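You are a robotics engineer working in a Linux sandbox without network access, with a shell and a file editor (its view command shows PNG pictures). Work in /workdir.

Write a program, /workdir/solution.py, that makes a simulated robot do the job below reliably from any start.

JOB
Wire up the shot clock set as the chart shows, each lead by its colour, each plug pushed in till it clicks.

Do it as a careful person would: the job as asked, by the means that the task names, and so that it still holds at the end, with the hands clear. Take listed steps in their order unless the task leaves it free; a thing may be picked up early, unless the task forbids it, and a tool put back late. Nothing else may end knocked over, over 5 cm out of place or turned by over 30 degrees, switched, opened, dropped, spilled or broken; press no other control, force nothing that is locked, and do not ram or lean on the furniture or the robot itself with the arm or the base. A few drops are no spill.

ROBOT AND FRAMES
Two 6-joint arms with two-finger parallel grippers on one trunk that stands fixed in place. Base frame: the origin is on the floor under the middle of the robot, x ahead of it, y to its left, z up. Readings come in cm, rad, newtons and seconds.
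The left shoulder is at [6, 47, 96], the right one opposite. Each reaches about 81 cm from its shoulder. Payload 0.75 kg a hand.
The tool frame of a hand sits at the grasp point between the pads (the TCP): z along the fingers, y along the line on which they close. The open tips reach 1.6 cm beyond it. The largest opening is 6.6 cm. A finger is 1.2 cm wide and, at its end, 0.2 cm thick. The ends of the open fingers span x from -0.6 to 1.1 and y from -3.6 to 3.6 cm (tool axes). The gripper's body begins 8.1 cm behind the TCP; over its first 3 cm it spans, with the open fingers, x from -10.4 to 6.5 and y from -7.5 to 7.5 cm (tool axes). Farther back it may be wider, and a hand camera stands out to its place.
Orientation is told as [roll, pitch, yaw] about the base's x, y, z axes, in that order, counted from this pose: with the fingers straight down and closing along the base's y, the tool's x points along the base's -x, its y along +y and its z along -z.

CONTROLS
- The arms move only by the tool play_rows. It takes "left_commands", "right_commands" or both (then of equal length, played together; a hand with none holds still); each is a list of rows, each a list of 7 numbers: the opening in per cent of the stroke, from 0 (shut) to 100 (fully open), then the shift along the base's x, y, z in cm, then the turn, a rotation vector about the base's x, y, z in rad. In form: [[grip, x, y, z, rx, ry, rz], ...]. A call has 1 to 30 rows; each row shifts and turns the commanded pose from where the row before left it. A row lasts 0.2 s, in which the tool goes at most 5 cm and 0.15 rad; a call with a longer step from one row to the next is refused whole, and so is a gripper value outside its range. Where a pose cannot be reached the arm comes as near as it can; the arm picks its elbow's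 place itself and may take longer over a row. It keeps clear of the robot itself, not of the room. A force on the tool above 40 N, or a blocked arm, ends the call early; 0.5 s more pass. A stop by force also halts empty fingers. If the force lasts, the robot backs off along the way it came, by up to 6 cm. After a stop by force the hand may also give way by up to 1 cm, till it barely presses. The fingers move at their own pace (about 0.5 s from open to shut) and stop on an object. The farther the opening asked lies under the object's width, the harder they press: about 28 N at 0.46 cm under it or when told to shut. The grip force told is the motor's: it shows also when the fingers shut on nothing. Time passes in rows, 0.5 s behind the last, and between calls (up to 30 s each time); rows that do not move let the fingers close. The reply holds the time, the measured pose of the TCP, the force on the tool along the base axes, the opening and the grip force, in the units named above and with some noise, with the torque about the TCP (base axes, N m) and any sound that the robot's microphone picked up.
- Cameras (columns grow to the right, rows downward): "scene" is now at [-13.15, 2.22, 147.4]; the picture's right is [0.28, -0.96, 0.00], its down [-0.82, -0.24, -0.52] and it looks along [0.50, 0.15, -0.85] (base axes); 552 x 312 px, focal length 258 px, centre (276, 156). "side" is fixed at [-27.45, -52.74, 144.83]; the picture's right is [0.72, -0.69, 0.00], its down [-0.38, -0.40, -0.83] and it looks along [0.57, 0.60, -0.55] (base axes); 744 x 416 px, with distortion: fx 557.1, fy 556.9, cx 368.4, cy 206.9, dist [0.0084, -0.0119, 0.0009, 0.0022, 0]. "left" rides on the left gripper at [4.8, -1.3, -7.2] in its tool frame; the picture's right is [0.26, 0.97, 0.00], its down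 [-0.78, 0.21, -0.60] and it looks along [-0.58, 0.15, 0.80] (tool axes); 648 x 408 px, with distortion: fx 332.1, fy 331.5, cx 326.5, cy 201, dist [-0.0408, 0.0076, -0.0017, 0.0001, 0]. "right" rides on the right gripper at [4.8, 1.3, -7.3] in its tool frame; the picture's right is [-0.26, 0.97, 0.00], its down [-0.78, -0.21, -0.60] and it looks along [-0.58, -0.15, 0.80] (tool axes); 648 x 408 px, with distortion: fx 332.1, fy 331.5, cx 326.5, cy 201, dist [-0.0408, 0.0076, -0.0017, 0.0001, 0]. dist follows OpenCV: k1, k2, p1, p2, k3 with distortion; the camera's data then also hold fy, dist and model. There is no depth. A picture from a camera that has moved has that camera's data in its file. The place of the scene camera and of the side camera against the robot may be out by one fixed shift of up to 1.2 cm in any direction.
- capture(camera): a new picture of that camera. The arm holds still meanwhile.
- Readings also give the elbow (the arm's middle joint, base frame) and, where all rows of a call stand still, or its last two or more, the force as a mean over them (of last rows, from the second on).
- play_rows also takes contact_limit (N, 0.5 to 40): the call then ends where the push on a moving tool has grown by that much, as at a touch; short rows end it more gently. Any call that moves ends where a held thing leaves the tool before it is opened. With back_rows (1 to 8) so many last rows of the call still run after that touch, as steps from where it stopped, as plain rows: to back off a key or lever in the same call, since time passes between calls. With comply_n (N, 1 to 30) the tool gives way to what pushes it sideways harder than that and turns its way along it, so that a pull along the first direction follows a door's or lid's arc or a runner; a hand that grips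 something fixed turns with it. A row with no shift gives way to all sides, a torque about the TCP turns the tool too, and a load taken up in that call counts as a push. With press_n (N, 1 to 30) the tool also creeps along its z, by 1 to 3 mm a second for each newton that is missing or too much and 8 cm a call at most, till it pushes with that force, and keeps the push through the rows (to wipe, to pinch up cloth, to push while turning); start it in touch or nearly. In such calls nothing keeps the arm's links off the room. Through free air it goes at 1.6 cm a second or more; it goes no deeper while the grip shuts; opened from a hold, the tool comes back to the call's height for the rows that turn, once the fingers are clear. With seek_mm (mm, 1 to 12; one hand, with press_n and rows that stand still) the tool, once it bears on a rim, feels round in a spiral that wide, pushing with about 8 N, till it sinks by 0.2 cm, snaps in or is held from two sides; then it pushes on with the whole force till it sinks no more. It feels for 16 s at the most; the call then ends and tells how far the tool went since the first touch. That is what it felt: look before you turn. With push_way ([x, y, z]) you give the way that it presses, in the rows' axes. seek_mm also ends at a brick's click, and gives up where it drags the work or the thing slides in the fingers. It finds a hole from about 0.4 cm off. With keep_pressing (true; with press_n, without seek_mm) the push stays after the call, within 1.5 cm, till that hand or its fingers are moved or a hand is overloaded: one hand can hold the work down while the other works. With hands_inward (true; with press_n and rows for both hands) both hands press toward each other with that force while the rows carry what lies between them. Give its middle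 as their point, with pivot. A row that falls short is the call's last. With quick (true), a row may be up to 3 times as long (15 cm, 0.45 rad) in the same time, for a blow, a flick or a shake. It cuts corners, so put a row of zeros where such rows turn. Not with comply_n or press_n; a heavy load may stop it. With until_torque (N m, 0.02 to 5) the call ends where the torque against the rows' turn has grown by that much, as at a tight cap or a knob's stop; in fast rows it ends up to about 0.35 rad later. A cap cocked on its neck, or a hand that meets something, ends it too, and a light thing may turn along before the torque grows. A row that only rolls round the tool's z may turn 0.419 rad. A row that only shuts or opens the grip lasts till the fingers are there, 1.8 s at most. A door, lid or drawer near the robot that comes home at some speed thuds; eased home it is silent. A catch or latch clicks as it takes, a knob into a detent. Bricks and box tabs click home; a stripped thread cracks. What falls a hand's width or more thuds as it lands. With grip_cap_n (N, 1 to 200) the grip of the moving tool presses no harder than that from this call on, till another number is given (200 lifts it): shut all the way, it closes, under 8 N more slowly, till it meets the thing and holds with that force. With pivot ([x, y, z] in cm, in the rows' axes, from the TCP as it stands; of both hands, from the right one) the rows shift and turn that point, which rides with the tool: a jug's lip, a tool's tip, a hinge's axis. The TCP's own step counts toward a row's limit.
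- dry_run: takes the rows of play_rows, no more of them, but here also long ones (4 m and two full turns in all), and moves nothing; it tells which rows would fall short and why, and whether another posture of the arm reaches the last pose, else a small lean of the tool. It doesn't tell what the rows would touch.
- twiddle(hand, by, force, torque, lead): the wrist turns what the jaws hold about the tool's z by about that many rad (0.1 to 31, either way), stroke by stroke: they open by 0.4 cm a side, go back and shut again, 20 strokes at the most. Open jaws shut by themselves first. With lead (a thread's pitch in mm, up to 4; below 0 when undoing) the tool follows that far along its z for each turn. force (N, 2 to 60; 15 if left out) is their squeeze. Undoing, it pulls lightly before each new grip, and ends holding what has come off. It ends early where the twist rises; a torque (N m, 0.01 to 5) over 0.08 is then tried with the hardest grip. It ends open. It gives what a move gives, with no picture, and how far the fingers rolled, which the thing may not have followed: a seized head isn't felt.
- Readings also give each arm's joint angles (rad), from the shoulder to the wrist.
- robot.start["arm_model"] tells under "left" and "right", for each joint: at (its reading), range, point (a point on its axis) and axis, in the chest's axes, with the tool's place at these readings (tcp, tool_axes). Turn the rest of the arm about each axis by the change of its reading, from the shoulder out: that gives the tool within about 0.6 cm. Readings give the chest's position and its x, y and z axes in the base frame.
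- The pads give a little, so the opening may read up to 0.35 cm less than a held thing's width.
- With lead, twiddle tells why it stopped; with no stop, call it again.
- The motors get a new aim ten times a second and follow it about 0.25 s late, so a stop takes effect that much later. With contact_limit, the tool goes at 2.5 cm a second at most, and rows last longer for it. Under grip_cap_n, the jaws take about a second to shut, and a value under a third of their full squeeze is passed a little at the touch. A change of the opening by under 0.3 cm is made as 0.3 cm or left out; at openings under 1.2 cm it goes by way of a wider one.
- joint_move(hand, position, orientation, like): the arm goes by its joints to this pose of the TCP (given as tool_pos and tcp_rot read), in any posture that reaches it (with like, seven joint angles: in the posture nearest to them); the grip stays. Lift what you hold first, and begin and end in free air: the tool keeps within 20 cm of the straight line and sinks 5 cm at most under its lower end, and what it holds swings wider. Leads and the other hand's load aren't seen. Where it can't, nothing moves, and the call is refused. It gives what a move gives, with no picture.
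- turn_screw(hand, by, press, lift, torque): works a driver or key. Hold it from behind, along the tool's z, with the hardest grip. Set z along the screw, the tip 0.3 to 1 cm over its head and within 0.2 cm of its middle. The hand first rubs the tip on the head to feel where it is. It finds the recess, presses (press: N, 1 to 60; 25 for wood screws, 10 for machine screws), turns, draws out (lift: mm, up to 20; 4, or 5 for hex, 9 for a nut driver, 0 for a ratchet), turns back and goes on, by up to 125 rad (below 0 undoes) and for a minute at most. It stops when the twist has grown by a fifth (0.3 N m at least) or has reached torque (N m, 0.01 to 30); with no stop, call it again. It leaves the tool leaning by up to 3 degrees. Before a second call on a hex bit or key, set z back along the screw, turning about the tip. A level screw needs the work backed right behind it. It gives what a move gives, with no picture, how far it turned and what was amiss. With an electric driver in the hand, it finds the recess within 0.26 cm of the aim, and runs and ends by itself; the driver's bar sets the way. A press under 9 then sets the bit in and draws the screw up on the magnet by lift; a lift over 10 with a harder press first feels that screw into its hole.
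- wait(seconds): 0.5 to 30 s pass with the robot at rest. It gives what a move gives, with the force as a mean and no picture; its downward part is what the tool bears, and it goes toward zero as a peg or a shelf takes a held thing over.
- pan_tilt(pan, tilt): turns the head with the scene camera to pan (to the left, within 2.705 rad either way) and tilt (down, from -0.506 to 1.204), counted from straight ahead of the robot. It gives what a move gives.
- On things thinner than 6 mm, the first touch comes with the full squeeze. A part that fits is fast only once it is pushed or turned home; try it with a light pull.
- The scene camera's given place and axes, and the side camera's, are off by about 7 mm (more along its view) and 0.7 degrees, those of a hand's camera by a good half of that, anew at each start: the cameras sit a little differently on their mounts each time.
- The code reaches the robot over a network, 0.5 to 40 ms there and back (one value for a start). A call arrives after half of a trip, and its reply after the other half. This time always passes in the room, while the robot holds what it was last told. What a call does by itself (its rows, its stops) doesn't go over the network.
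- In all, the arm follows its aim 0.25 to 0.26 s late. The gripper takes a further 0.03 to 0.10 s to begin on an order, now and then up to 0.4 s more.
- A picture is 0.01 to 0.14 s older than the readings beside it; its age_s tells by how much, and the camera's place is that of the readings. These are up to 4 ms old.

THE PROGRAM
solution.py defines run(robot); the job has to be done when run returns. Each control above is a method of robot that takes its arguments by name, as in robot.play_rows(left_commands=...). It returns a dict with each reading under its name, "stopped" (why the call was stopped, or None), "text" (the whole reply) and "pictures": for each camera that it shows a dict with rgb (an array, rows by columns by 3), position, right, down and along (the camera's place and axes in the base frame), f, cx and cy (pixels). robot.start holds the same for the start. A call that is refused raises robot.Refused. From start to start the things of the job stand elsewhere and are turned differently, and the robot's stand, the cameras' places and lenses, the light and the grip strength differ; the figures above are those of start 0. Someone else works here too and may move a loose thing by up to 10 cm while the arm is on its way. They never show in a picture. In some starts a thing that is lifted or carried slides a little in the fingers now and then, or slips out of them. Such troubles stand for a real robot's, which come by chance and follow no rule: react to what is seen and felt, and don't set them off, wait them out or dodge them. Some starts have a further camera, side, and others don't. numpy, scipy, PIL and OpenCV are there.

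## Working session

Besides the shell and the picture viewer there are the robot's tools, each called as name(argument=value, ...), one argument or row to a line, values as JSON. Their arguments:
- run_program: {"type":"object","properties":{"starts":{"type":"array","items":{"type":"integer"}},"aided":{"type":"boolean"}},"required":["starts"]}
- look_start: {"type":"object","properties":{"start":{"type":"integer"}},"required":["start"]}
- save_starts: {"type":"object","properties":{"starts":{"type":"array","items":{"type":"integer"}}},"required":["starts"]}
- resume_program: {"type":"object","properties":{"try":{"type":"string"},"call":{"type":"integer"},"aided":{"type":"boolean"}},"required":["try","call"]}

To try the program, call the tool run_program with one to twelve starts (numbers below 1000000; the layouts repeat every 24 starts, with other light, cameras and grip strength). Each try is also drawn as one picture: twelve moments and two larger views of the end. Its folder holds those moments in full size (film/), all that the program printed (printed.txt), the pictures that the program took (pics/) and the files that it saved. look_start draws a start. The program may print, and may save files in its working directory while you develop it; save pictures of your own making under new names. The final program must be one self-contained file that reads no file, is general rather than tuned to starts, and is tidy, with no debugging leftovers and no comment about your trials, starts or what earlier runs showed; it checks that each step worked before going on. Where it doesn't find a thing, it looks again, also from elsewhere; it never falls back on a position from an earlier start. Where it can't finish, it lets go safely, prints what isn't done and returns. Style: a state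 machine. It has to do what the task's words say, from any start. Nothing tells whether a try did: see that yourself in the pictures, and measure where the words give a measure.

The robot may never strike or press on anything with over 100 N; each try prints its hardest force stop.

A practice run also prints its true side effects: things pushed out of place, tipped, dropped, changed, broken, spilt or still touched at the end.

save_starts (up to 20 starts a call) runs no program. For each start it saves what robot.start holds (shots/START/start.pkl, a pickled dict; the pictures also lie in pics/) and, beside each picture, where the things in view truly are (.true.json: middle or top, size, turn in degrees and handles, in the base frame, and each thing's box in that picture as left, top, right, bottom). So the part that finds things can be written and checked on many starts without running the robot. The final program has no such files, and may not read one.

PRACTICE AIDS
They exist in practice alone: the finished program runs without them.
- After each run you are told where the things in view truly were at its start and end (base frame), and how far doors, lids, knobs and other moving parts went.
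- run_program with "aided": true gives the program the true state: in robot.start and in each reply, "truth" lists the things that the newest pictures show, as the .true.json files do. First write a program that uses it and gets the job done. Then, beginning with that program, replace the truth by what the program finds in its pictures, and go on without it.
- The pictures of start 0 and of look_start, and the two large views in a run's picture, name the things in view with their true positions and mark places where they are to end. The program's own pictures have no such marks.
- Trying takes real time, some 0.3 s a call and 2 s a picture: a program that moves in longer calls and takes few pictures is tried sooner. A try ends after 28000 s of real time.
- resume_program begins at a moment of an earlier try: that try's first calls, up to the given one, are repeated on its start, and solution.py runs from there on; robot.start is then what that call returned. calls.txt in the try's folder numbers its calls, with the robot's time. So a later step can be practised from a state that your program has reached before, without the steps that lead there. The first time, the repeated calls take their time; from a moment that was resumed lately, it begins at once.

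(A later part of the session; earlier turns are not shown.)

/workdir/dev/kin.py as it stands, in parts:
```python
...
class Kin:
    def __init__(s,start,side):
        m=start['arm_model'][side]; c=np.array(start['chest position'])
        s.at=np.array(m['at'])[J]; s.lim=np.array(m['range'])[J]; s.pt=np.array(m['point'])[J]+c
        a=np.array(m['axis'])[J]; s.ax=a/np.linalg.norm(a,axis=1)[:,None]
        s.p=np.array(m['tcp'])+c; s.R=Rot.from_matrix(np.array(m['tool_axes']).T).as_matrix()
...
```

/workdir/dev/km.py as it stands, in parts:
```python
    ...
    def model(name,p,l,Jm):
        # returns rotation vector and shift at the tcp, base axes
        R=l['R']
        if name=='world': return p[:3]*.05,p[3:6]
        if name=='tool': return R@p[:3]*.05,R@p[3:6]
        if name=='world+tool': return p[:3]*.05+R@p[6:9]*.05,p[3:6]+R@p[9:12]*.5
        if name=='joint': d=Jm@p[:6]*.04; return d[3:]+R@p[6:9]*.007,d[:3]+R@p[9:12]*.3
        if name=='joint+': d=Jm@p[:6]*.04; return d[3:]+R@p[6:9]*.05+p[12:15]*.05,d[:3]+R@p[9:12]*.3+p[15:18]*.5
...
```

View /workdir/dev/a.png

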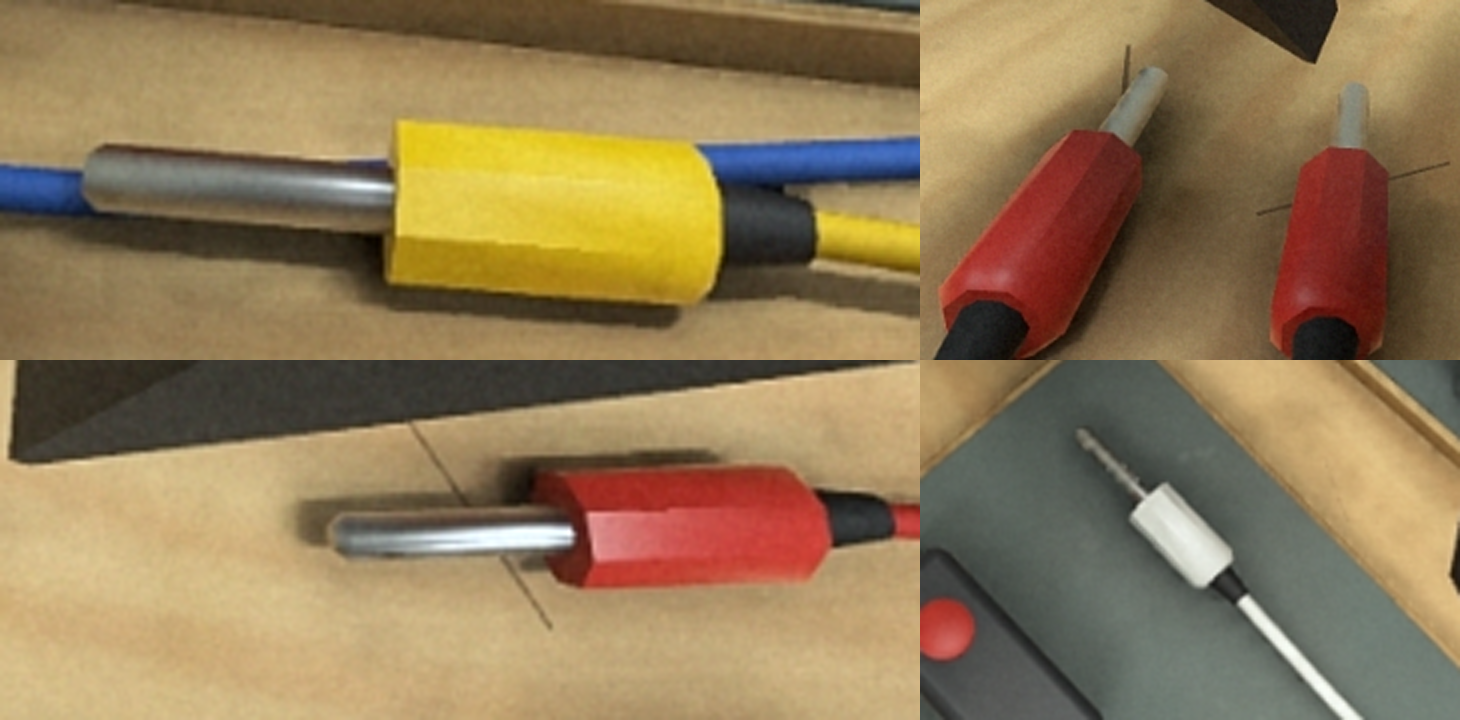

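```bash
mkdir -p /workdir/src; cd /workdir/src; cat > 10_geometry.py <<'E'
"""Wires up the shot clock set: seven plugs, each into the socket that the chart gives it.

The hand cameras do all fine work. The printed labels on the set calibrate both arms as they go,
and a model of the plug is fitted to the pictures, on the table and in the fingers.
Lengths are in cm, poses are 4 x 4 matrices, and angles are in rad unless they say degrees.
"""
from dataclasses import dataclass

import cv2
import numpy as np
from scipy.ndimage import map_coordinates
from scipy.optimize import least_squares
from scipy.spatial.transform import Rotation

# ---------------------------------------------------------------------------- the set and its chart
# The set's frame: x = 0 is the front of the devices and x goes into them, y runs to the left from
# the middle of their board, z is the height over the floor.

TABLE_Z = 73.0
BOARD_Z = 74.0
SOCKET_Z = 77.6
LABEL_Z = 75.815
SOCKETS = {  # name: (y, label, width of the label)
    "horn INPUT": (33.0, "INPUT", 3.89),
    "clock HORN": (21.5, "HORN", 3.93),
    "clock INPUT": (12.5, "INPUT", 3.89),
    "console ARROW": (2.5, "ARROW", 3.89),
    "console DATA": (-3.5, "DATA", 3.72),
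    "console CLOCK": (-9.5, "CLOCK", 3.915),
    "console SWITCH": (-15.5, "SWITCH", 3.88),
    "arrow INPUT": (-30.0, "INPUT", 3.89),
}
DEVICES = {  # name: (low corner, high corner)
    "horn": ((0, 27.5, TABLE_Z), (9, 38.5, 85.5)),
    "clock": ((0, 9, TABLE_Z), (9, 25, 87.5)),
    "console": ((0, -19, TABLE_Z), (9.5, 6, 81)),
    "arrow": ((0, -38, TABLE_Z), (9, -22, 85.5)),
    "board": ((-1.2, -40, TABLE_Z), (10.8, 40, BOARD_Z)),
}

# A plug's frame: x runs toward the tip, from the shoulder where the pin leaves the barrel.
# Each part is a list of (x, radius).
PIN = [(0.0, 0.3175), (2.85, 0.3175), (3.0, 0.18)]
BARREL = [(0.0, 0.757), (-2.75, 0.757), (-3.0, 0.54)]
BOOT = [(-3.0, 0.42), (-4.0, 0.29)]
PIN_LENGTH = PIN[-1][0]
PLUG_RADIUS = 0.7


# ---------------------------------------------------------------------------- poses

def turn(vector):
    return cv2.Rodrigues(np.asarray(vector, float))[0]


def turn_vector(matrix):
    return Rotation.from_matrix(matrix).as_rotvec()


def pose(position=(0, 0, 0), axes=np.eye(3)):
    result = np.eye(4)
    result[:3, :3], result[:3, 3] = axes, position
    return result


def apply(frame, points):
    return np.asarray(points, float) @ frame[:3, :3].T + frame[:3, 3]


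def inverse(frame):
    return pose(-frame[:3, :3].T @ frame[:3, 3], frame[:3, :3].T)


def nudged(frame, step):
    """The frame shifted by step[:3] and turned about its own origin by step[3:]."""
    return pose(frame[:3, 3] + step[:3], turn(step[3:]) @ frame[:3, :3])


def shifted(frame, shift):
    return pose(frame[:3, 3] + shift, frame[:3, :3])


def difference(goal, frame):
    """The step for which nudged(frame, step) is the goal."""
    return np.r_[goal[:3, 3] - frame[:3, 3], turn_vector(goal[:3, :3] @ frame[:3, :3].T)]


def heading(yaw, pitch=0.0, roll=0.0):
    """Axes from degrees; a positive pitch lowers x."""
    return Rotation.from_euler("xyz", [roll, pitch, yaw], degrees=True).as_matrix()


def yaw_of(frame):
    return float(np.degrees(np.arctan2(frame[1, 0], frame[0, 0])))


def unit(vectors):
    return vectors / (np.linalg.norm(vectors, axis=-1, keepdims=True) + 1e-12)


def cross_matrix(v):
    return np.array([[0, -v[2], v[1]], [v[2], 0, -v[0]], [-v[1], v[0], 0]])


def soften(errors, knee=2.0):
    """Residuals whose squares grow only slowly past the knee, so that outliers count for little."""
    return np.sign(errors) * knee * np.sqrt(np.log1p((errors / knee) ** 2))


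FINGERS_DOWN = np.diag([-1.0, 1.0, -1.0])


def hand_axes(yaw, tilt, roll=0.0):
    """The tool's axes for a camera that looks toward yaw, with the fingertips tilted that way."""
    return heading(yaw, 0, roll) @ heading(0, -tilt) @ FINGERS_DOWN


E
cat > 20_camera.py <<'E'
# ---------------------------------------------------------------------------- pictures

class View:
    """A picture with its lens and the pose of its camera."""

    def __init__(self, picture):
        self.rgb = np.asarray(picture["rgb"], np.float32)
        axes = np.array([picture["right"], picture["down"], picture["along"]], float).T
        self.pose = pose(picture["position"], Rotation.from_matrix(axes).as_matrix())
        self.focal = np.array([picture["f"], picture.get("fy", picture["f"])], float)
        self.centre = np.array([picture["cx"], picture["cy"]], float)
        self.dist = np.array(picture.get("dist", np.zeros(5)), float)
        self.size = np.array(self.rgb.shape[1::-1])

    def project(self, points, camera=None):
        """Pixels of points; camera is the camera's pose in the frame of the points."""
        camera = self.pose if camera is None else camera
        local = (np.asarray(points, float) - camera[:3, 3]) @ camera[:3, :3]
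        depth = np.maximum(local[..., 2], 0.05)
        x, y = local[..., 0] / depth, local[..., 1] / depth
        k1, k2, p1, p2, k3 = self.dist
        r2 = np.minimum(x * x + y * y, 3.0)
        gain = 1 + r2 * (k1 + r2 * (k2 + r2 * k3))
        bent = np.stack([x * gain + 2 * p1 * x * y + p2 * (r2 + 2 * x * x),
                         y * gain + 2 * p2 * x * y + p1 * (r2 + 2 * y * y)], -1)
        return bent * self.focal + self.centre

    def rays(self, pixels, camera=None):
        camera = self.pose if camera is None else camera
        lens = np.array([[self.focal[0], 0, self.centre[0]], [0, self.focal[1], self.centre[1]], [0, 0, 1]])
        flat = cv2.undistortPoints(np.asarray(pixels, float).reshape(-1, 1, 2), lens, self.dist)[:, 0]
        return np.c_[flat, np.ones(len(flat))] @ camera[:3, :3].T

    def at_height(self, pixels, z):
        """Where the pixels' rays meet the level z; far away for rays that do not."""
        rays, eye = self.rays(pixels), self.pose[:3, 3]
        return eye + rays * ((z - eye[2]) / np.minimum(rays[:, 2], -1e-3))[:, None]

    def holds(self, pixels, margin=2):
        return np.all((pixels >= margin) & (pixels <= self.size - 1 - margin), axis=-1)

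    def outline(self, solids, camera=None, grow=0):
        """A mask of the convex solids, each given by its corners."""
        camera = self.pose if camera is None else camera
        mask = np.zeros(self.rgb.shape[:2], np.uint8)
        for corners in solids:
            corners = np.asarray(corners, float)
            depth = (corners - camera[:3, 3]) @ camera[:3, 2] - 1.0
            cuts = [a + (b - a) * da / (da - db) for a, da in zip(corners, depth) if da > 0
                    for b, db in zip(corners, depth) if db <= 0]
            ahead = np.array([*corners[depth > 0], *cuts])
            if len(ahead) >= 3:
                hull = cv2.convexHull(self.project(ahead, camera).round().astype(np.int32))
                cv2.fillConvexPoly(mask, hull, 1)
        return cv2.dilate(mask, np.ones((2 * grow + 1,) * 2, np.uint8)) > 0


def sample(image, pixels):
    return map_coordinates(image, [pixels[..., 1], pixels[..., 0]], order=1, mode="nearest")


def box_corners(low, high):
    return np.array([(x, y, z) for x in (low[0], high[0]) for y in (low[1], high[1]) for z in (low[2], high[2])], float)


def summit(before, top, after):
    """How far a parabola's summit lies from the middle one of three values."""
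    return 0.5 * (before - after) / np.minimum(before - 2 * top + after, -1e-9)


def find_edges(image, pixels, normals, reach, least):
    """The steepest fall of the image along each normal, within reach: its pixel, and whether there is one."""
    steps = np.arange(-reach - 1.0, reach + 1.1, 0.5)
    profiles = sample(image, pixels[:, None] + steps[:, None] * normals[:, None])
    falls, steps = profiles[:, :-4] - profiles[:, 4:], steps[2:-2]
    best = np.argmax(falls * (1 - 0.3 * (steps / reach) ** 2), axis=1)
    inner, rows = best.clip(1, len(steps) - 2), np.arange(len(best))
    fine = summit(falls[rows, inner - 1], falls[rows, inner], falls[rows, inner + 1]).clip(-1, 1)
    found = (best == inner) & (falls[rows, inner] > least)
    return pixels + (steps[inner] + 0.5 * fine)[:, None] * normals, found


# ---------------------------------------------------------------------------- the fingers in the picture

# Edges of one finger that show against the table, as (from, to, samples); y counts from the pad.
FINGER_EDGES = [((-1.80, 0.438, -3.0), (-0.195, 0.0, 1.6), 14),
                ((-0.195, 0.0, 1.6), (0.805, 0.0, 1.6), 6),
                ((0.805, 0.17, 1.6), (1.53, 1.734, -2.0), 14)]
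FINGERTIP = np.array([0.305, 0.0, 1.6])
FINGER_SOLID = np.array([(-0.195, 0, 1.6), (0.805, 0, 1.6), (-0.195, 0.17, 1.6), (0.805, 0.17, 1.6),
                         (-2.7, 0.65, -5.5), (2.35, 0.6, -4.3), (-2.4, 2.6, -4.5), (2.1, 2.6, -3.8),
                         (2.75, 0.65, -5.3), (2.75, 2.7, -5.3)])


def finger_solids(opening):
    return [(FINGER_SOLID + (0, opening / 2, 0)) * (1, side, 1) for side in (-1, 1)]


def fit_mount(views, opening, nominal):
    """The hand camera's pose in the tool frame, from the open fingers' outline, or None."""
    points, along = [], []
    for side in (-1, 1):
        for start, end, count in FINGER_EDGES:
            line = (np.linspace(start, end, count + 2)[1:-1] + (0, opening / 2, 0)) * (1, side, 1)
            points += list(line)
            along += [side * (line[1] - line[0])] * count
    points, along = np.array(points), np.array(along)
    shades = [-np.minimum(cv2.GaussianBlur(view.rgb.mean(2), (0, 0), 0.8), 150) for view in views]
    project, step = views[0].project, np.zeros(6)
    for reach in (36, 24, 12, 6, 4):
        pixels = project(points, nudged(nominal, step))
        normals = unit(project(points + 0.1 * along, nudged(nominal, step)) - pixels)[:, ::-1] * (1, -1)
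        edges = [find_edges(shade, pixels, normals, reach, 15) for shade in shades]

        def misses(trial):
            seen = project(points, nudged(nominal, trial))
            return np.concatenate([((seen - edge) * normals).sum(1)[found] for edge, found in edges])

        spread = np.repeat([0.3, 0.004], 3)
        step = least_squares(lambda trial: np.r_[soften(misses(trial) * 10 / reach, 1.0), trial / spread], step).x
    return nudged(nominal, step) if np.sum(np.abs(misses(step)) < 1) > 0.6 * len(points) else None


E
cat > 30_face.py <<'E'
# ---------------------------------------------------------------------------- the labelled front of the set

def arc(x, y, rx, ry, first, last):
    return [(x + rx * np.cos(a), y + ry * np.sin(a)) for a in np.radians(np.linspace(first, last, 13))]


GLYPHS = {  # letter: (advance, strokes) in hundredths of the type size
    "A": (72, [[(9, 0), (36, 66), (63, 0)], [(20, 23), (52, 23)]]),
    "C": (72, [arc(39, 34, 27.5, 29.5, 35, 325)]),
    "D": (72, [[(14, 6), (14, 63), *arc(35, 34.5, 27, 28.5, 90, -90), (14, 6)]]),
    "H": (72, [[(14, 0), (14, 69)], [(58, 0), (58, 69)], [(14, 35), (58, 35)]]),
    "I": (28, [[(14, 0), (14, 69)]]),
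    "K": (72, [[(14, 0), (14, 69)], [(60, 69), (14, 24)], [(32, 39), (63, 0)]]),
    "L": (61, [[(14, 69), (14, 6), (58, 6)]]),
    "N": (72, [[(13, 0), (13, 69), (59, 0), (59, 69)]]),
    "O": (78, [arc(39, 34, 27.5, 29.5, 0, 360)]),
    "P": (67, [[(14, 0), (14, 63), *arc(39, 46.5, 17, 16.5, 90, -90), (14, 30)]]),
    "R": (72, [[(14, 0), (14, 63), *arc(43, 47.5, 17, 15.5, 90, -90), (14, 32)], [(42, 32), (62, 0)]]),
    "S": (67, [arc(33, 50, 20, 14, 15, 260) + arc(34, 20, 22, 15, 80, -170)]),
    "T": (61, [[(1, 63), (60, 63)], [(30.5, 63), (30.5, 0)]]),
    "U": (72, [[(13, 69), *arc(36, 27, 22.5, 22, 180, 360), (58.5, 69)]]),
    "W": (94, [[(7, 69), (26, 2), (47, 67), (68, 2), (87, 69)]]),
}


class Front:
    """A drawing of the sockets' rings and labels, and the search for them in a picture."""

    CELL = 0.04
    LEFT, TOP = 43.0, 84.0
    SHAPE = (360, 2100)

    def __init__(self):
        fine = 4
        cell = self.CELL / fine
        canvas = np.zeros(np.multiply(self.SHAPE, fine), np.uint8)
        self.marks = []  # (y, z, half width, half height) of each ring and letter

        def cells(y, z):
            return np.stack([self.LEFT - y, self.TOP - z], -1) / cell + (fine - 1) / 2

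        def stroke(y, z, width):
            line = np.round(16 * cells(y, z)).astype(np.int32)
            cv2.polylines(canvas, [line], False, 255, round(width / cell), cv2.LINE_AA, 4)

        for middle, word, width in SOCKETS.values():
            advances = [GLYPHS[letter][0] - 7.4 * (word[i:i + 2] in ("AT", "TA")) for i, letter in enumerate(word)]
            size, left = width / sum(advances), middle + 0.02 + width / 2
            for letter, advance in zip(word, advances):
                for line in map(np.array, GLYPHS[letter][1]):
                    stroke(left - size * line[:, 0], LABEL_Z + size * (line[:, 1] - 34.5), 13 * size)
                self.marks.append((left - size * advance / 2, LABEL_Z, 0.55, 0.7))
                left -= size * advance
            (first, top), (last, foot) = cells(middle + np.array([2.5, -2.5]),
                                               LABEL_Z + size * np.array([35, -35])).round().astype(int)
            canvas[:top, first:last] = canvas[foot:, first:last] = 0
            angles = np.linspace(0, 2 * np.pi, 41)
            stroke(middle + 0.41 * np.cos(angles), SOCKET_Z + 0.41 * np.sin(angles), 0.07)
            self.marks.append((middle, SOCKET_Z, 0.6, 0.6))
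        drawing = cv2.resize(canvas, self.SHAPE[::-1], interpolation=cv2.INTER_AREA).astype(np.float32)
        self.drawings = {blur: cv2.GaussianBlur(drawing, (0, 0), blur) for blur in (1.0, 1.5, 2.5)}
        rows, columns = np.indices(self.SHAPE)
        self.grid = np.stack([0 * rows, self.LEFT - self.CELL * columns, self.TOP - self.CELL * rows], -1)
        self.grain = np.random.default_rng(0).random(self.SHAPE, np.float32)

    def ink(self, view, camera, hidden):
        """The thin light strokes of the picture, laid flat on the front; camera is in the set's frame."""
        pixels = view.project(self.grid, camera).astype(np.float32)
        flat = cv2.remap(view.rgb[..., 1:].mean(2), pixels, None, cv2.INTER_CUBIC, borderMode=cv2.BORDER_REPLICATE)
        shown = cv2.remap((~hidden).astype(np.uint8), pixels, None, cv2.INTER_NEAREST)
        strokes = cv2.morphologyEx(cv2.GaussianBlur(flat, (0, 0), 0.7), cv2.MORPH_TOPHAT, np.ones((11, 11), np.uint8))
        return strokes * shown + self.grain

    def match(self, ink, blur, mark, reach):
        """How well a patch of the drawing fits within reach, and the point where it fits best."""
        y, z, half_width, half_height = mark
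        column, row = round((self.LEFT - y) / self.CELL), round((self.TOP - z) / self.CELL)
        wide, high, reach = (int(length / self.CELL) for length in (half_width, half_height, reach))
        top, left = max(row - high - reach, 0), max(column - wide - reach, 0)
        window = ink[top:row + high + reach + 1, left:column + wide + reach + 1]
        if window.max() < 7:
            return 0.0, None
        patch = self.drawings[blur][row - high:row + high + 1, column - wide:column + wide + 1]
        fits = cv2.matchTemplate(window, patch, cv2.TM_CCOEFF_NORMED)
        i, j = np.unravel_index(fits.argmax(), fits.shape)
        if not (0 < i < fits.shape[0] - 1 and 0 < j < fits.shape[1] - 1):
            return 0.0, None
        across = left + wide - column + j + summit(*fits[i, j - 1:j + 2])
        down = top + high - row + i + summit(*fits[i - 1:i + 2, j])
        return fits[i, j], (0.0, y - across * self.CELL, z - down * self.CELL)

    def locate(self, view, camera, spread, hidden):
        """Corrects the camera's pose in the set's frame, which is known with the covariance spread.

        Gives (step, its covariance, the marks that were seen) or None.
        """
        weigh = np.linalg.cholesky(np.linalg.inv(spread)).T

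        def solve(points, pixels, noise, step):
            def misses(trial):
                return view.project(points, nudged(camera, trial)) - pixels

            fit = least_squares(lambda trial: np.r_[soften(misses(trial).ravel() / noise), weigh @ trial], step)
            return fit.x, np.linalg.inv(fit.jac.T @ fit.jac), np.linalg.norm(misses(fit.x), axis=1) < 3 * noise

        def refine(step):
            for reach, blur, least, noise in ((0.5, 1.5, 0.6, 1.2), (0.3, 1.0, 0.7, 0.5), (0.2, 1.0, 0.7, 0.3)):
                guess = nudged(camera, step)
                ink = self.ink(view, guess, hidden)
                pairs = [((0.0, *mark[:2]), point) for mark in self.marks
                         for fit, point in [self.match(ink, blur, mark, reach)] if fit > least]
                if not pairs:
                    return None
                points, seen = np.array(pairs).transpose(1, 0, 2)
                step, covariance, good = solve(points, view.project(seen, guess), noise, step)
            return (step, covariance, points[good]) if good.any() else None

        best = refine(np.zeros(6))
        if best is None or len(best[2]) < 5:
            ink = cv2.GaussianBlur(self.ink(view, camera, hidden), (0, 0), 2.2)
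            words = [(middle, LABEL_Z + 0.65, 2.2, 1.7) for middle, _, _ in SOCKETS.values()]
            hits = sorted(((*self.match(ink, 2.5, word, 4.5), word) for word in words), key=lambda hit: -hit[0])
            for fit, point, word in hits[:3]:
                if fit > 0.45:
                    step = solve(np.array([(0.0, *word[:2])]), view.project([point], camera), 0.5, np.zeros(6))[0]
                    other = refine(step)
                    if other is not None and len(other[2]) > max(4, 0 if best is None else len(best[2])):
                        best = other
        return best


class Survey:
    """A Kalman filter for the pose of the set and for the offsets of both arms' joints."""

    SET_SPREAD = np.array([2.0, 2.5, 0.15, 0.004, 0.012, 0.06])
    JOINT_SPREAD = np.radians([0.8, 0.7, 0.6, 2.5, 2.0, 2.5])
    VIEW_SPREAD = np.repeat([0.06, 0.005], 3)
    DRIFT = np.r_[0.01, 0.01, 0, 0, 0, 0.0002, np.tile(JOINT_SPREAD / 40, 2)]
    JOINTS = {"left": slice(6, 12), "right": slice(12, 18)}

    def __init__(self):
        self.front = Front()
        self.frame = np.eye(4)
        self.offsets = {side: np.zeros(6) for side in self.JOINTS}
        self.covariance = np.diag(np.r_[self.SET_SPREAD, self.JOINT_SPREAD, self.JOINT_SPREAD] ** 2)

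    def restart(self, frame):
        """Takes a rough pose of the set and forgets the one known before."""
        self.frame = frame
        self.covariance[:6] = self.covariance[:, :6] = 0
        self.covariance[:6, :6] = np.diag(self.SET_SPREAD ** 2)

    def observe(self, arm, view, hidden, fewest=4):
        """Learns from the labels in a hand camera's view and corrects its pose. Gives the marks seen."""
        tool, jacobian = arm.chain.jacobian(view.joints + self.offsets[arm.side])
        eye = (tool @ arm.mount)[:3, 3]

        def lever(origin):
            return np.block([[np.eye(3), -cross_matrix(eye - origin)], [np.zeros((3, 3)), np.eye(3)]])

        into_set = np.kron(np.eye(2), self.frame[:3, :3].T)
        pivot = apply(self.frame, (0, 0, SOCKET_Z))
        effect = np.zeros((6, 18))
        effect[:, :6] = -into_set @ lever(pivot)
        effect[:, self.JOINTS[arm.side]] = into_set @ lever(tool[:3, 3]) @ jacobian
        play = into_set @ lever(tool[:3, 3]) * self.VIEW_SPREAD
        self.covariance += np.diag(self.DRIFT ** 2)
        spread = effect @ self.covariance @ effect.T + play @ play.T
        camera = inverse(self.frame) @ tool @ arm.mount
        found = self.front.locate(view, camera, spread, hidden)
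        if found is None or len(found[2]) < fewest:
            return np.zeros((0, 3))
        step, covariance, marks = found
        gain = self.covariance @ effect.T @ np.linalg.inv(spread)
        change = gain @ step
        self.covariance -= gain @ (spread - covariance) @ gain.T
        self.frame = nudged(shifted(self.frame, pivot - self.frame[:3, 3]), change[:6]) @ pose((0, 0, -SOCKET_Z))
        for side, joints in self.JOINTS.items():
            self.offsets[side] += change[joints]
        view.pose = self.frame @ nudged(camera, step)
        return marks

    def socket(self, name):
        """The pose of a plug that is fully in that socket."""
        return self.frame @ pose((0, SOCKETS[name][0], SOCKET_Z))


def find_horn(view):
    """A rough pose of the set, from the red horn in the head camera's view, or None."""
    red = (colour_score(view.rgb, "red") > 0.5).astype(np.uint8)
    red = cv2.morphologyEx(red, cv2.MORPH_OPEN, np.ones((3, 3), np.uint8))
    count, labels, stats, _ = cv2.connectedComponentsWithStats(red)
    corners = box_corners((0, 27.5, BOARD_Z), DEVICES["horn"][1])
    best, best_miss = None, 3.0
    for label in range(1, count):
        left, top, width, height, _ = stats[label]
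        seen = np.array([left, top, left + width, top + height]) - 0.5
        middle = view.at_height([(seen[:2] + seen[2:]) / 2], corners[:, 2].mean())[0]
        if not (30 < middle[0] < 90 and abs(middle[1]) < 70):
            continue

        def misses(place):
            pixels = view.project(corners + (*place, 0))
            return np.r_[pixels.min(0), pixels.max(0)] - seen

        fit = least_squares(misses, (middle - corners.mean(0))[:2])
        if np.abs(fit.fun).mean() < best_miss:
            best, best_miss = pose((*fit.x, 0)), np.abs(fit.fun).mean()
    return best


E
cat > 50_arm.py <<'E'
# ---------------------------------------------------------------------------- the arms

class Chain:
    """The kinematics of one arm."""

    def __init__(self, model, chest):
        moving = [i for i, axis in enumerate(model["axis"]) if np.any(axis)]
        self.moving = moving
        self.zero = np.array(model["at"])[moving]
        self.limits = np.array(model["range"])[moving]
        self.points = np.array(model["point"])[moving] + chest
        self.axes = unit(np.array(model["axis"])[moving])
        self.tool = pose(np.add(model["tcp"], chest), Rotation.from_matrix(np.transpose(model["tool_axes"])).as_matrix())

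    def jacobian(self, joints):
        """The tool's pose, and its step per rad of each joint."""
        frame, axes, points = np.eye(4), [], []
        for axis, point, angle in zip(self.axes, self.points, joints - self.zero):
            axes.append(frame[:3, :3] @ axis)
            points.append(apply(frame, point))
            rotation = turn(axis * angle)
            frame = frame @ pose(point - rotation @ point, rotation)
        tool = frame @ self.tool
        return tool, np.vstack([np.cross(axes, tool[:3, 3] - np.array(points)).T, np.transpose(axes)])

    def forward(self, joints):
        return self.jacobian(joints)[0]

    def solve(self, goal, joints):
        """The joints near the given ones that bring the tool to the goal, and whether they do."""
        weights = np.repeat([1.0, 20.0], 3)
        for _ in range(30):
            tool, jacobian = self.jacobian(joints)
            miss = difference(goal, tool) * weights
            if np.abs(miss).max() < 0.002:
                return joints, True
            jacobian = jacobian * weights[:, None]
            step = np.linalg.solve(jacobian.T @ jacobian + 0.02 * np.eye(6), jacobian.T @ miss)
            joints = joints + step * min(1.0, 0.4 / np.abs(step).max())
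        return joints, False


class Arm:
    """One arm. Its goals and its pose are true ones: the joints' offsets and friction are allowed for."""

    STROKE = 6.6
    FRICTION = np.radians([0.1, 0.85, 0.65, 0.35, 0.35, 0.35])  # how far each joint trails its aim

    def __init__(self, robot, side, survey):
        self.robot, self.side, self.survey = robot, side, survey
        self.chain = Chain(robot.start["arm_model"][side], np.array(robot.start["chest position"]))
        self.read(robot.start)
        self.aim = self.joints.copy()   # the joints of the commanded pose
        self.bias = np.zeros(6)         # the middle of the band in which the joints rest, from the aim
        self.grip = 100.0
        self.nominal_mount = inverse(self.chain.forward(self.joints)) @ View(robot.start["pictures"][side]).pose
        self.mount = self.nominal_mount

    def read(self, reply):
        axes = Rotation.from_euler("xyz", reply[self.side + "_tcp_rot"]).as_matrix() @ FINGERS_DOWN
        told = np.array(reply[self.side + "_joint angles"])[self.chain.moving]
        self.joints = self.chain.solve(pose(reply[self.side + "_tool_pos"], axes), told)[0]
        self.opening = reply[self.side + "_gripper_width"]
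        self.force = np.array(reply[self.side + "_force"])
        self.reply = reply

    @property
    def offsets(self):
        return self.survey.offsets[self.side]

    @property
    def tool(self):
        return self.chain.forward(self.joints + self.offsets)

    def look(self):
        view = View(self.robot.capture(camera=self.side)["pictures"][self.side])
        self.joints = view.joints = self.chain.solve(view.pose @ inverse(self.nominal_mount), self.joints)[0]
        view.pose = self.tool @ self.mount
        view.fingers = view.outline(finger_solids(self.opening), self.mount, grow=2)
        return view

    def play(self, steps, **options):
        rows = [[self.grip, *map(float, step)] for step in steps]
        self.read(self.robot.play_rows(**{self.side + "_commands": rows}, **options))
        return self.reply

    def set_opening(self, opening, **options):
        self.grip = float(np.clip(100 * opening / self.STROKE, 0, 100))
        return self.play(np.zeros((2, 6)), **options)

    def steer(self, aims, speed):
        """Moves the commanded pose in straight lines through the poses of these joints."""
        steps, here, before = [], self.chain.forward(self.aim), self.joints
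        for there in map(self.chain.forward, aims):
            step = difference(there, here)
            count = int(np.ceil(max(np.linalg.norm(step[:3]) / speed, np.linalg.norm(step[3:]) / 0.13, 1e-6)))
            steps += [step / count] * count
            here = there
        steps.append(np.zeros(6))
        for first in range(0, len(steps), 30):
            if self.play(steps[first:first + 30])["stopped"]:
                self.aim = self.joints + self.bias
                return False
        self.aim = aims[-1]
        return True

    def trace(self, goals, joints=None):
        """The joints at each goal, reached in straight lines, or None if the way is not feasible."""
        joints = self.joints + self.offsets if joints is None else joints
        here, result = self.chain.forward(joints), []
        for goal in goals:
            step = difference(goal, here)
            count = int(np.ceil(max(np.linalg.norm(step[:3]) / 3, np.linalg.norm(step[3:]) / 0.15, 1e-6)))
            for part in np.linspace(0, 1, count + 1)[1:]:
                before = joints
                joints, reached = self.chain.solve(nudged(here, step * part), joints)
                if not reached:
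                    return None
            result.append((joints - self.offsets, joints - before))
            here = goal
        return result

    def move(self, *goals, speed=3.0):
        """Goes in straight lines through the goals. False if it was stopped or cannot get there."""
        way = self.trace(goals)
        if way is None:
            return False
        before = self.joints
        sense = np.tanh(way[-1][1] / 0.004)
        aims = [joints + self.bias for joints, _ in way]
        aims[-1] = aims[-1] + sense * self.FRICTION
        if not self.steer(aims, speed):
            return False
        self.learn(before, sense)
        return True

    def learn(self, before, sense):
        """A joint that has just slid one way rests at that end of its band."""
        slid = (self.joints - before) * sense > 0.002
        self.bias = np.where(slid, self.aim - self.joints - sense * self.FRICTION, self.bias)

    def settle(self, goal, within, point=FINGERTIP, tries=5):
        """Corrects joint by joint till that point of the tool is within so much of its goal."""
        for _ in range(tries):
            miss = np.linalg.norm(apply(goal, point) - apply(self.tool, point))
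            if miss < within and np.linalg.norm(difference(goal, self.tool)[3:]) < 0.015:
                return True
            wanted = self.chain.solve(goal, self.joints + self.offsets)[0] - self.offsets
            lever = np.linalg.norm(self.chain.jacobian(wanted)[1][:3], axis=0) + 5
            error, before = wanted - self.joints, self.joints
            sense = np.sign(error) * (np.abs(error) * lever > within / 3)
            aim = np.where(sense == 0, self.aim, wanted + self.bias + sense * self.FRICTION)
            if not self.steer([aim], 3.0):
                return False
            stuck = (sense != 0) & (np.abs(self.joints - before) < 0.3 * np.abs(error))
            self.learn(before, sense)
            self.bias = self.bias + stuck * sense * np.maximum(np.abs(error), 0.25 * self.FRICTION)
        return np.linalg.norm(apply(goal, point) - apply(self.tool, point)) < within


E
cat > 40_plug.py <<'E'
# ---------------------------------------------------------------------------- plugs in the picture

def colour_score(rgb, colour):
    """About 1 where a pixel has a lead's colour, about 0 on wood and on dark things."""
    red, green, blue = np.moveaxis(cv2.GaussianBlur(rgb, (0, 0), 0.7), -1, 0)
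    if colour == "red":
        score = ((red - np.maximum(green, blue)) / (red + 12) - 0.25) / 0.3
    elif colour == "blue":
        score = ((blue - red) / (blue + 15) - 0.15) / 0.35
    elif colour == "yellow":
        score = ((np.minimum(green, red) - blue) / (green + 10) - 0.45) / 0.3 * np.clip((green / (red + 1) - 0.55) / 0.15, 0, 1)
    else:
        score = (np.minimum(np.minimum(red, green), blue) - 100) / 90
    return np.clip(score, 0, 1)


E
cat > ../dev/debug.py <<'E'


# ---- development only
import pickle as _pk, time as _tm
np.set_printoptions(precision=2, suppress=True, linewidth=200)
_LOG = open('log.txt', 'w')
def dbg(*a): print(*a, file=_LOG, flush=True)
class _Spy:
    def __init__(s, r): s.r = r; s.start = r.start; s.Refused = r.Refused; s.calls = []
    def __getattr__(s, n):
        def f(**k):
            d = getattr(s.r, n)(**k)
            e = dict(d)
            if 'pictures' in e: e['pictures'] = {c: {**p, 'rgb': cv2.imencode('.png', np.ascontiguousarray(p['rgb']))[1]} for c, p in e['pictures'].items()}
            s.calls.append((n, k, e)); return d
        return f
_run = run
def run(robot):
    spy = _Spy(robot)
    try: _run(spy)
    finally: _pk.dump((robot.start, spy.calls), open('calls.pkl', 'wb'))
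E
cat > ../dev/build.sh <<'E'
#!/bin/sh
cd /workdir; cat src/[1-8]*.py "$@" > solution.py; python3 -m py_compile solution.py
E
chmod +x ../dev/build.sh
cat > ../dev/exp1.py <<'E'
def run(robot):
    sv=Survey(); L=Arm(robot,'left',sv); R=Arm(robot,'right',sv)
    R.move(pose((34,-34,100),hand_axes(0,0))); L.move(pose((30,48,104),hand_axes(0,0)))
    robot.pan_tilt(pan=0.1,tilt=0.85)
    v=View(robot.capture(camera='scene')['pictures']['scene']); f=find_horn(v); dbg('horn',f[:3,3]); sv.restart(f)
    for A,p in ((L,(32,40,94)),(R,(32,-20,94))):
        A.move(pose(p,hand_axes(0,-15))); v=A.look(); m=fit_mount([v],A.opening,A.nominal_mount); dbg('mount',None if m is None else difference(m,A.nominal_mount)); A.mount=m
    def obs(A):
        v=A.look(); b=v.pose.copy(); k=sv.observe(A,v,v.fingers); d=difference(v.pose@inverse(A.mount),b@inverse(A.mount))
        dbg(A.side,len(k),'innov',d[:3],np.degrees(d[3:]),'set',sv.frame[:3,3],round(yaw_of(sv.frame),2),'off',np.degrees(A.offsets),'sd',np.degrees(np.sqrt(np.diag(sv.covariance)[sv.JOINTS[A.side]])))
    for A,views in ((L,[(-15,29,93,0,5),(-11,27,82,0,28),(-11,12,83,15,25),(-13,6,88,-15,10),(-9,20,80,-10,30)]),(R,[(-15,-16,93,0,5),(-11,-7,82,0,28),(-11,-22,83,-15,25),(-13,-8,88,25,10),(-9,-12,80,10,30)])):
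        for x,y,z,yaw,t in views:
            g=sv.frame@pose((x,y,z),hand_axes(yaw,t)); A.move(g); e0=difference(g,A.tool); t0=A.reply['time_s']
            ok=A.settle(g,.05); e1=difference(g,A.tool); dbg('   move',e0[:3],np.degrees(e0[3:]),'settle',ok,e1[:3],np.degrees(e1[3:]),round(A.reply['time_s']-t0,1)); obs(A)
        A.move(pose((32,30 if A is L else -30,95),hand_axes(0,0)))
    L.move(pose((32,30,96),hand_axes(0,-30))); v=L.look()
    T=[t for t in robot.capture(camera='left')['truth'] if t['name']=='red plug']; dbg(T)
    t=max(T,key=lambda t:t['centre'][0]); yaw=90+(t['yaw']+45)%90-45
    c=np.array(t['centre']); L.set_opening(2.8)
    lead=[x for x in robot.start['truth'] if x['name']=='red lead'][0]; end=min(lead['corners'],key=lambda p:np.linalg.norm(p-c)); a=unit(c-end); yaw=np.degrees(np.arctan2(a[1],a[0])); dbg('yaw',yaw)
    ax=hand_axes(yaw,30); gp=c-1.2*a; gp[2]=73.7
    g=pose(gp-ax@[.305,0,1.25],ax)
    L.move(shifted(g,[0,0,14]),shifted(g,[0,0,4]+2*-a)); L.look(); L.move(shifted(g,[0,0,1.5])); L.settle(shifted(g,[0,0,1.5]),.1); L.look()
    L.move(g,speed=.7); dbg(difference(g,L.tool),L.force); L.settle(g,.07,tries=2); dbg(difference(g,L.tool),L.force); L.look()
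    L.set_opening(0); dbg(L.opening,L.reply['left_grip_force'],L.force); L.look()
    L.move(shifted(g,[0,0,5])); L.look(); dbg(L.opening)
    hold=inverse(g)@pose(c+.5*a,heading(yaw))
    for d in (7,4.5,3.6):
        s=sv.socket('clock HORN')@pose((-d,0,0))@inverse(hold)
        if d==7: L.move(shifted(s,[-3,0,3]))
        L.move(s); L.settle(s,.05); obs(L)
    robot.capture(camera='side')
E
cd ..; dev/build.sh dev/exp1.py dev/debug.py
```

```text
(no output)
```

run_program(
  starts=[3],
  aided=true,
)

```text
start 3: the program ran to its end; ended at 117 s after 120 calls; force stops 0; side effects: clock red lead b is still touched; picture: runs/006_start3/film.png
truly, at the start (base frame, cm): blue lead middle [44.8, 30.7, 73.3]; blue plug middle [39.7, 46.8, 73.8], turned 13.0 degrees; blue plug middle [43.8, 47.7, 73.7], turned 2.0 degrees; red lead middle [34.4, 22.5, 73.4]; red plug middle [30.3, 38.8, 73.7], turned 21.0 degrees; red plug middle [34.2, 39.6, 73.7], turned 24.0 degrees; yellow lead middle [44.3, 20.1, 73.4]; yellow plug middle [41.1, 36.7, 73.7], turned 35.0 degrees; yellow plug middle [45.4, 37.1, 73.7], turned 6.0 degrees; white lead middle [38.3, -26.7, 74.3]; white plug middle [42.3, -11.9, 74.8], turned -2.0 degrees; game horn middle [54.5, 39.3, 79.8], turned -88.0 degrees; shot clock middle [55.2, 23.4, 80.8], turned -88.0 degrees; possession arrow middle [57.1, -23.6, 79.8], turned -88.0 degrees; hand switch board middle [38.4, -23.8, 73.5], turned -92.0 degrees
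truly, at the end (base frame, cm): blue lead middle [44.8, 30.7, 73.3]; blue plug middle [39.7, 46.8, 73.8], turned 13.0 degrees; blue plug middle [43.8, 47.7, 73.7], turned 2.0 degrees; red lead middle [29.6, 21.3, 74.0]; red plug middle [30.6, 38.5, 73.7], turned 179.0 degrees; red plug middle [47.1, 27.5, 77.0], turned 71.0 degrees; yellow lead middle [44.3, 20.1, 73.4]; yellow plug middle [41.1, 36.7, 73.7], turned 35.0 degrees; yellow plug middle [45.4, 37.1, 73.7], turned 6.0 degrees; white lead middle [38.3, -26.7, 74.3]; white plug middle [42.3, -11.9, 74.8], turned -2.0 degrees; shot clock middle [55.2, 23.4, 80.8], turned -88.0 degrees; game horn middle [54.6, 39.3, 79.8], turned -88.0 degrees; hand switch board middle [38.4, -23.8, 73.5], turned -92.0 degrees; shot clock set board middle [56.2, 6.4, 73.5], turned -88.0 degrees; hand switch middle [35.3, -11.7, 75.3], turned -92.0 degrees
```

```bash
cd /workdir; cat runs/006_start3/log.txt; ls runs/006_start3/pics/*png | xargs -n1 basename | tr '\n' ' '
```

```text
horn [52.44  7.69  0.  ]
mount [ 0.07 -0.18 -0.3  -0.   -0.    0.  ]
mount [ 0.14  0.19  0.35 -0.   -0.   -0.  ]
   move [ 0.14 -0.18 -0.03] [-0.4   0.1   0.25] settle False [0.02 0.13 0.19] [ 0.29 -0.7  -0.26] 4.6
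left 6 innov [-0.44  1.24 -0.12] [ 3.58  1.04 -2.63] set [51.78  7.08 -0.01] 3.46 off [ 0.03  0.12  0.06 -3.31  1.82 -1.15] sd [0.76 0.53 0.52 1.01 1.25 1.92]
   move [ 0.26 -0.3  -0.03] [-0.41 -0.05  0.4 ] settle False [-0.11  0.07  0.27] [ 0.36 -0.39 -0.84] 4.6
left 7 innov [-0.04  0.04 -0.08] [ 0.42  0.26 -0.75] set [51.52  6.64 -0.02] 2.55 off [-0.09  0.19  0.1  -2.98  1.69 -2.41] sd [0.74 0.41 0.5  0.3  0.31 1.04]
   move [0.34 0.   0.22] [-0.45 -0.76 -0.39] settle False [ 0.08 -0.08 -0.01] [0.3  0.3  0.54] 4.6
left 14 innov [-0.1   0.04 -0.04] [0.26 0.06 0.5 ] set [51.67  6.59 -0.05] 2.87 off [ 0.01  0.23  0.14 -2.97  1.85 -1.97] sd [0.73 0.3  0.41 0.25 0.23 0.66]
   move [-0.19  0.38  0.11] [ 0.25 -0.11  0.47] settle False [-0.04 -0.04 -0.05] [-0.12  0.11  0.69] 4.6
left 16 innov [-0.09  0.1  -0.07] [0.34 0.18 0.45] set [51.85  6.63 -0.08] 3.12 off [ 0.07  0.2   0.33 -3.08  1.93 -1.5 ] sd [0.73 0.29 0.39 0.23 0.21 0.48]
   move [ 0.18 -0.07  0.07] [-0.22  0.13 -0.35] settle False [-0.5   0.35 -0.53] [ 0.36  0.93 -0.13] 5.0
left 10 innov [-0.04 -0.02 -0.07] [0.06 0.18 0.03] set [51.91  6.63 -0.08] 3.15 off [ 0.09  0.23  0.35 -3.12  1.89 -1.41] sd [0.73 0.29 0.37 0.21 0.17 0.42]
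   move [-0.12 -0.07  0.53] [ 0.22  0.15 -0.13] settle False [-0.   -0.22 -0.37] [-0.87  0.21  0.57] 4.6
right 16 innov [-0.42  0.38 -0.08] [-0.06  0.04 -1.54] set [51.64  6.29 -0.09] 2.67 off [ 0.72  0.19 -0.15 -0.11  0.14  2.25] sd [0.37 0.39 0.53 0.64 0.82 0.74]
   move [0.06 0.22 0.34] [ 0.27  0.13 -0.22] settle False [-0.03 -0.35 -0.46] [-0.41 -0.16 -0.09] 4.6
right 15 innov [-0.02  0.07 -0.03] [-0.07 -0.16  0.33] set [51.73  6.35 -0.1 ] 2.76 off [ 0.78  0.22 -0.11 -0.3  -0.05  2.2 ] sd [0.22 0.32 0.48 0.32 0.44 0.52]
   move [ 0.02  0.26 -0.22] [0.05 0.41 0.89] settle False [0.33 0.25 0.2 ] [ 0.6  -0.68 -0.25] 4.6
right 9 innov [ 0.01 -0.02 -0.01] [-0.01  0.02  0.14] set [51.82  6.41 -0.11] 2.86 off [ 0.73  0.21 -0.05 -0.3  -0.2   2.05] sd [0.2  0.31 0.47 0.29 0.31 0.43]
   move [ 0.01 -0.55 -0.09] [-1.19  0.31 -0.53] settle False [0.05 0.28 0.52] [ 0.64  0.18 -0.3 ] 4.5
right 18 innov [-0.05  0.03 -0.01] [-0.06  0.04 -0.24] set [51.81  6.38 -0.13] 2.82 off [ 0.76  0.21 -0.02 -0.28 -0.16  2.2 ] sd [0.19 0.3  0.47 0.26 0.27 0.37]
   move [-0.25  0.04 -0.13] [0.08 0.03 0.71] settle False [-0.22 -0.27 -0.42] [-0.42  0.19 -0.07] 4.8
right 16 innov [ 0.02 -0.03 -0.01] [-0.06  0.04 -0.11] set [51.82  6.38 -0.14] 2.83 off [ 0.74  0.23 -0.04 -0.24 -0.13  2.18] sd [0.18 0.29 0.45 0.23 0.24 0.35]
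[{'name': 'red plug', 'centre': [30.3, 38.8, 73.7], 'size': [1.4, 1.4, 7.0], 'yaw': 21.0, 'tilt': 90, 'foot_top_z': [73.0, 74.4]}, {'name': 'red plug', 'centre': [34.2, 39.6, 73.7], 'size': [1.4, 1.4, 7.0], 'yaw': 24.0, 'tilt': 90, 'foot_top_z': [73.0, 74.4]}]
yaw 102.33908727832612
[-0.11  0.07 -0.04 -0.    0.   -0.  ] [-6.   3.3  6. ]
[-0.27  0.23 -0.42  0.    0.01 -0.01] [-1.6  0.6 -7.4]
1.32 33.0 [ 1.1 -0.1 -1. ]
1.32
left 0 innov [0. 0. 0.] [0. 0. 0.] set [51.82  6.38 -0.14] 2.83 off [ 0.49  0.39  0.2  -3.17  1.9  -1.35] sd [0.22 0.27 0.36 0.26 0.21 0.42]
left 6 innov [ 0.01 -0.01 -0.01] [ 0.07  0.01 -0.02] set [51.82  6.39 -0.13] 2.83 off [ 0.5   0.41  0.19 -3.19  1.91 -1.35] sd [0.22 0.26 0.35 0.25 0.19 0.4 ]
left 9 innov [-0.04 -0.03 -0.02] [0.07 0.06 0.11] set [51.81  6.4  -0.14] 2.82 off [ 0.53  0.42  0.19 -3.18  1.92 -1.3 ] sd [0.22 0.25 0.34 0.24 0.18 0.38]
000_left.png 000_right.png 000_scene.png 000_side.png 004_scene.png 006_left.png 008_right.png 016_left.png 024_left.png 032_left.png 040_left.png 048_left.png 058_right.png 066_right.png 074_right.png 082_right.png 090_right.png 094_left.png 095_left.png 099_left.png 102_left.png 107_left.png 109_left.png 111_left.png 121_left.png 129_left.png 137_left.png 138_side.png 
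```

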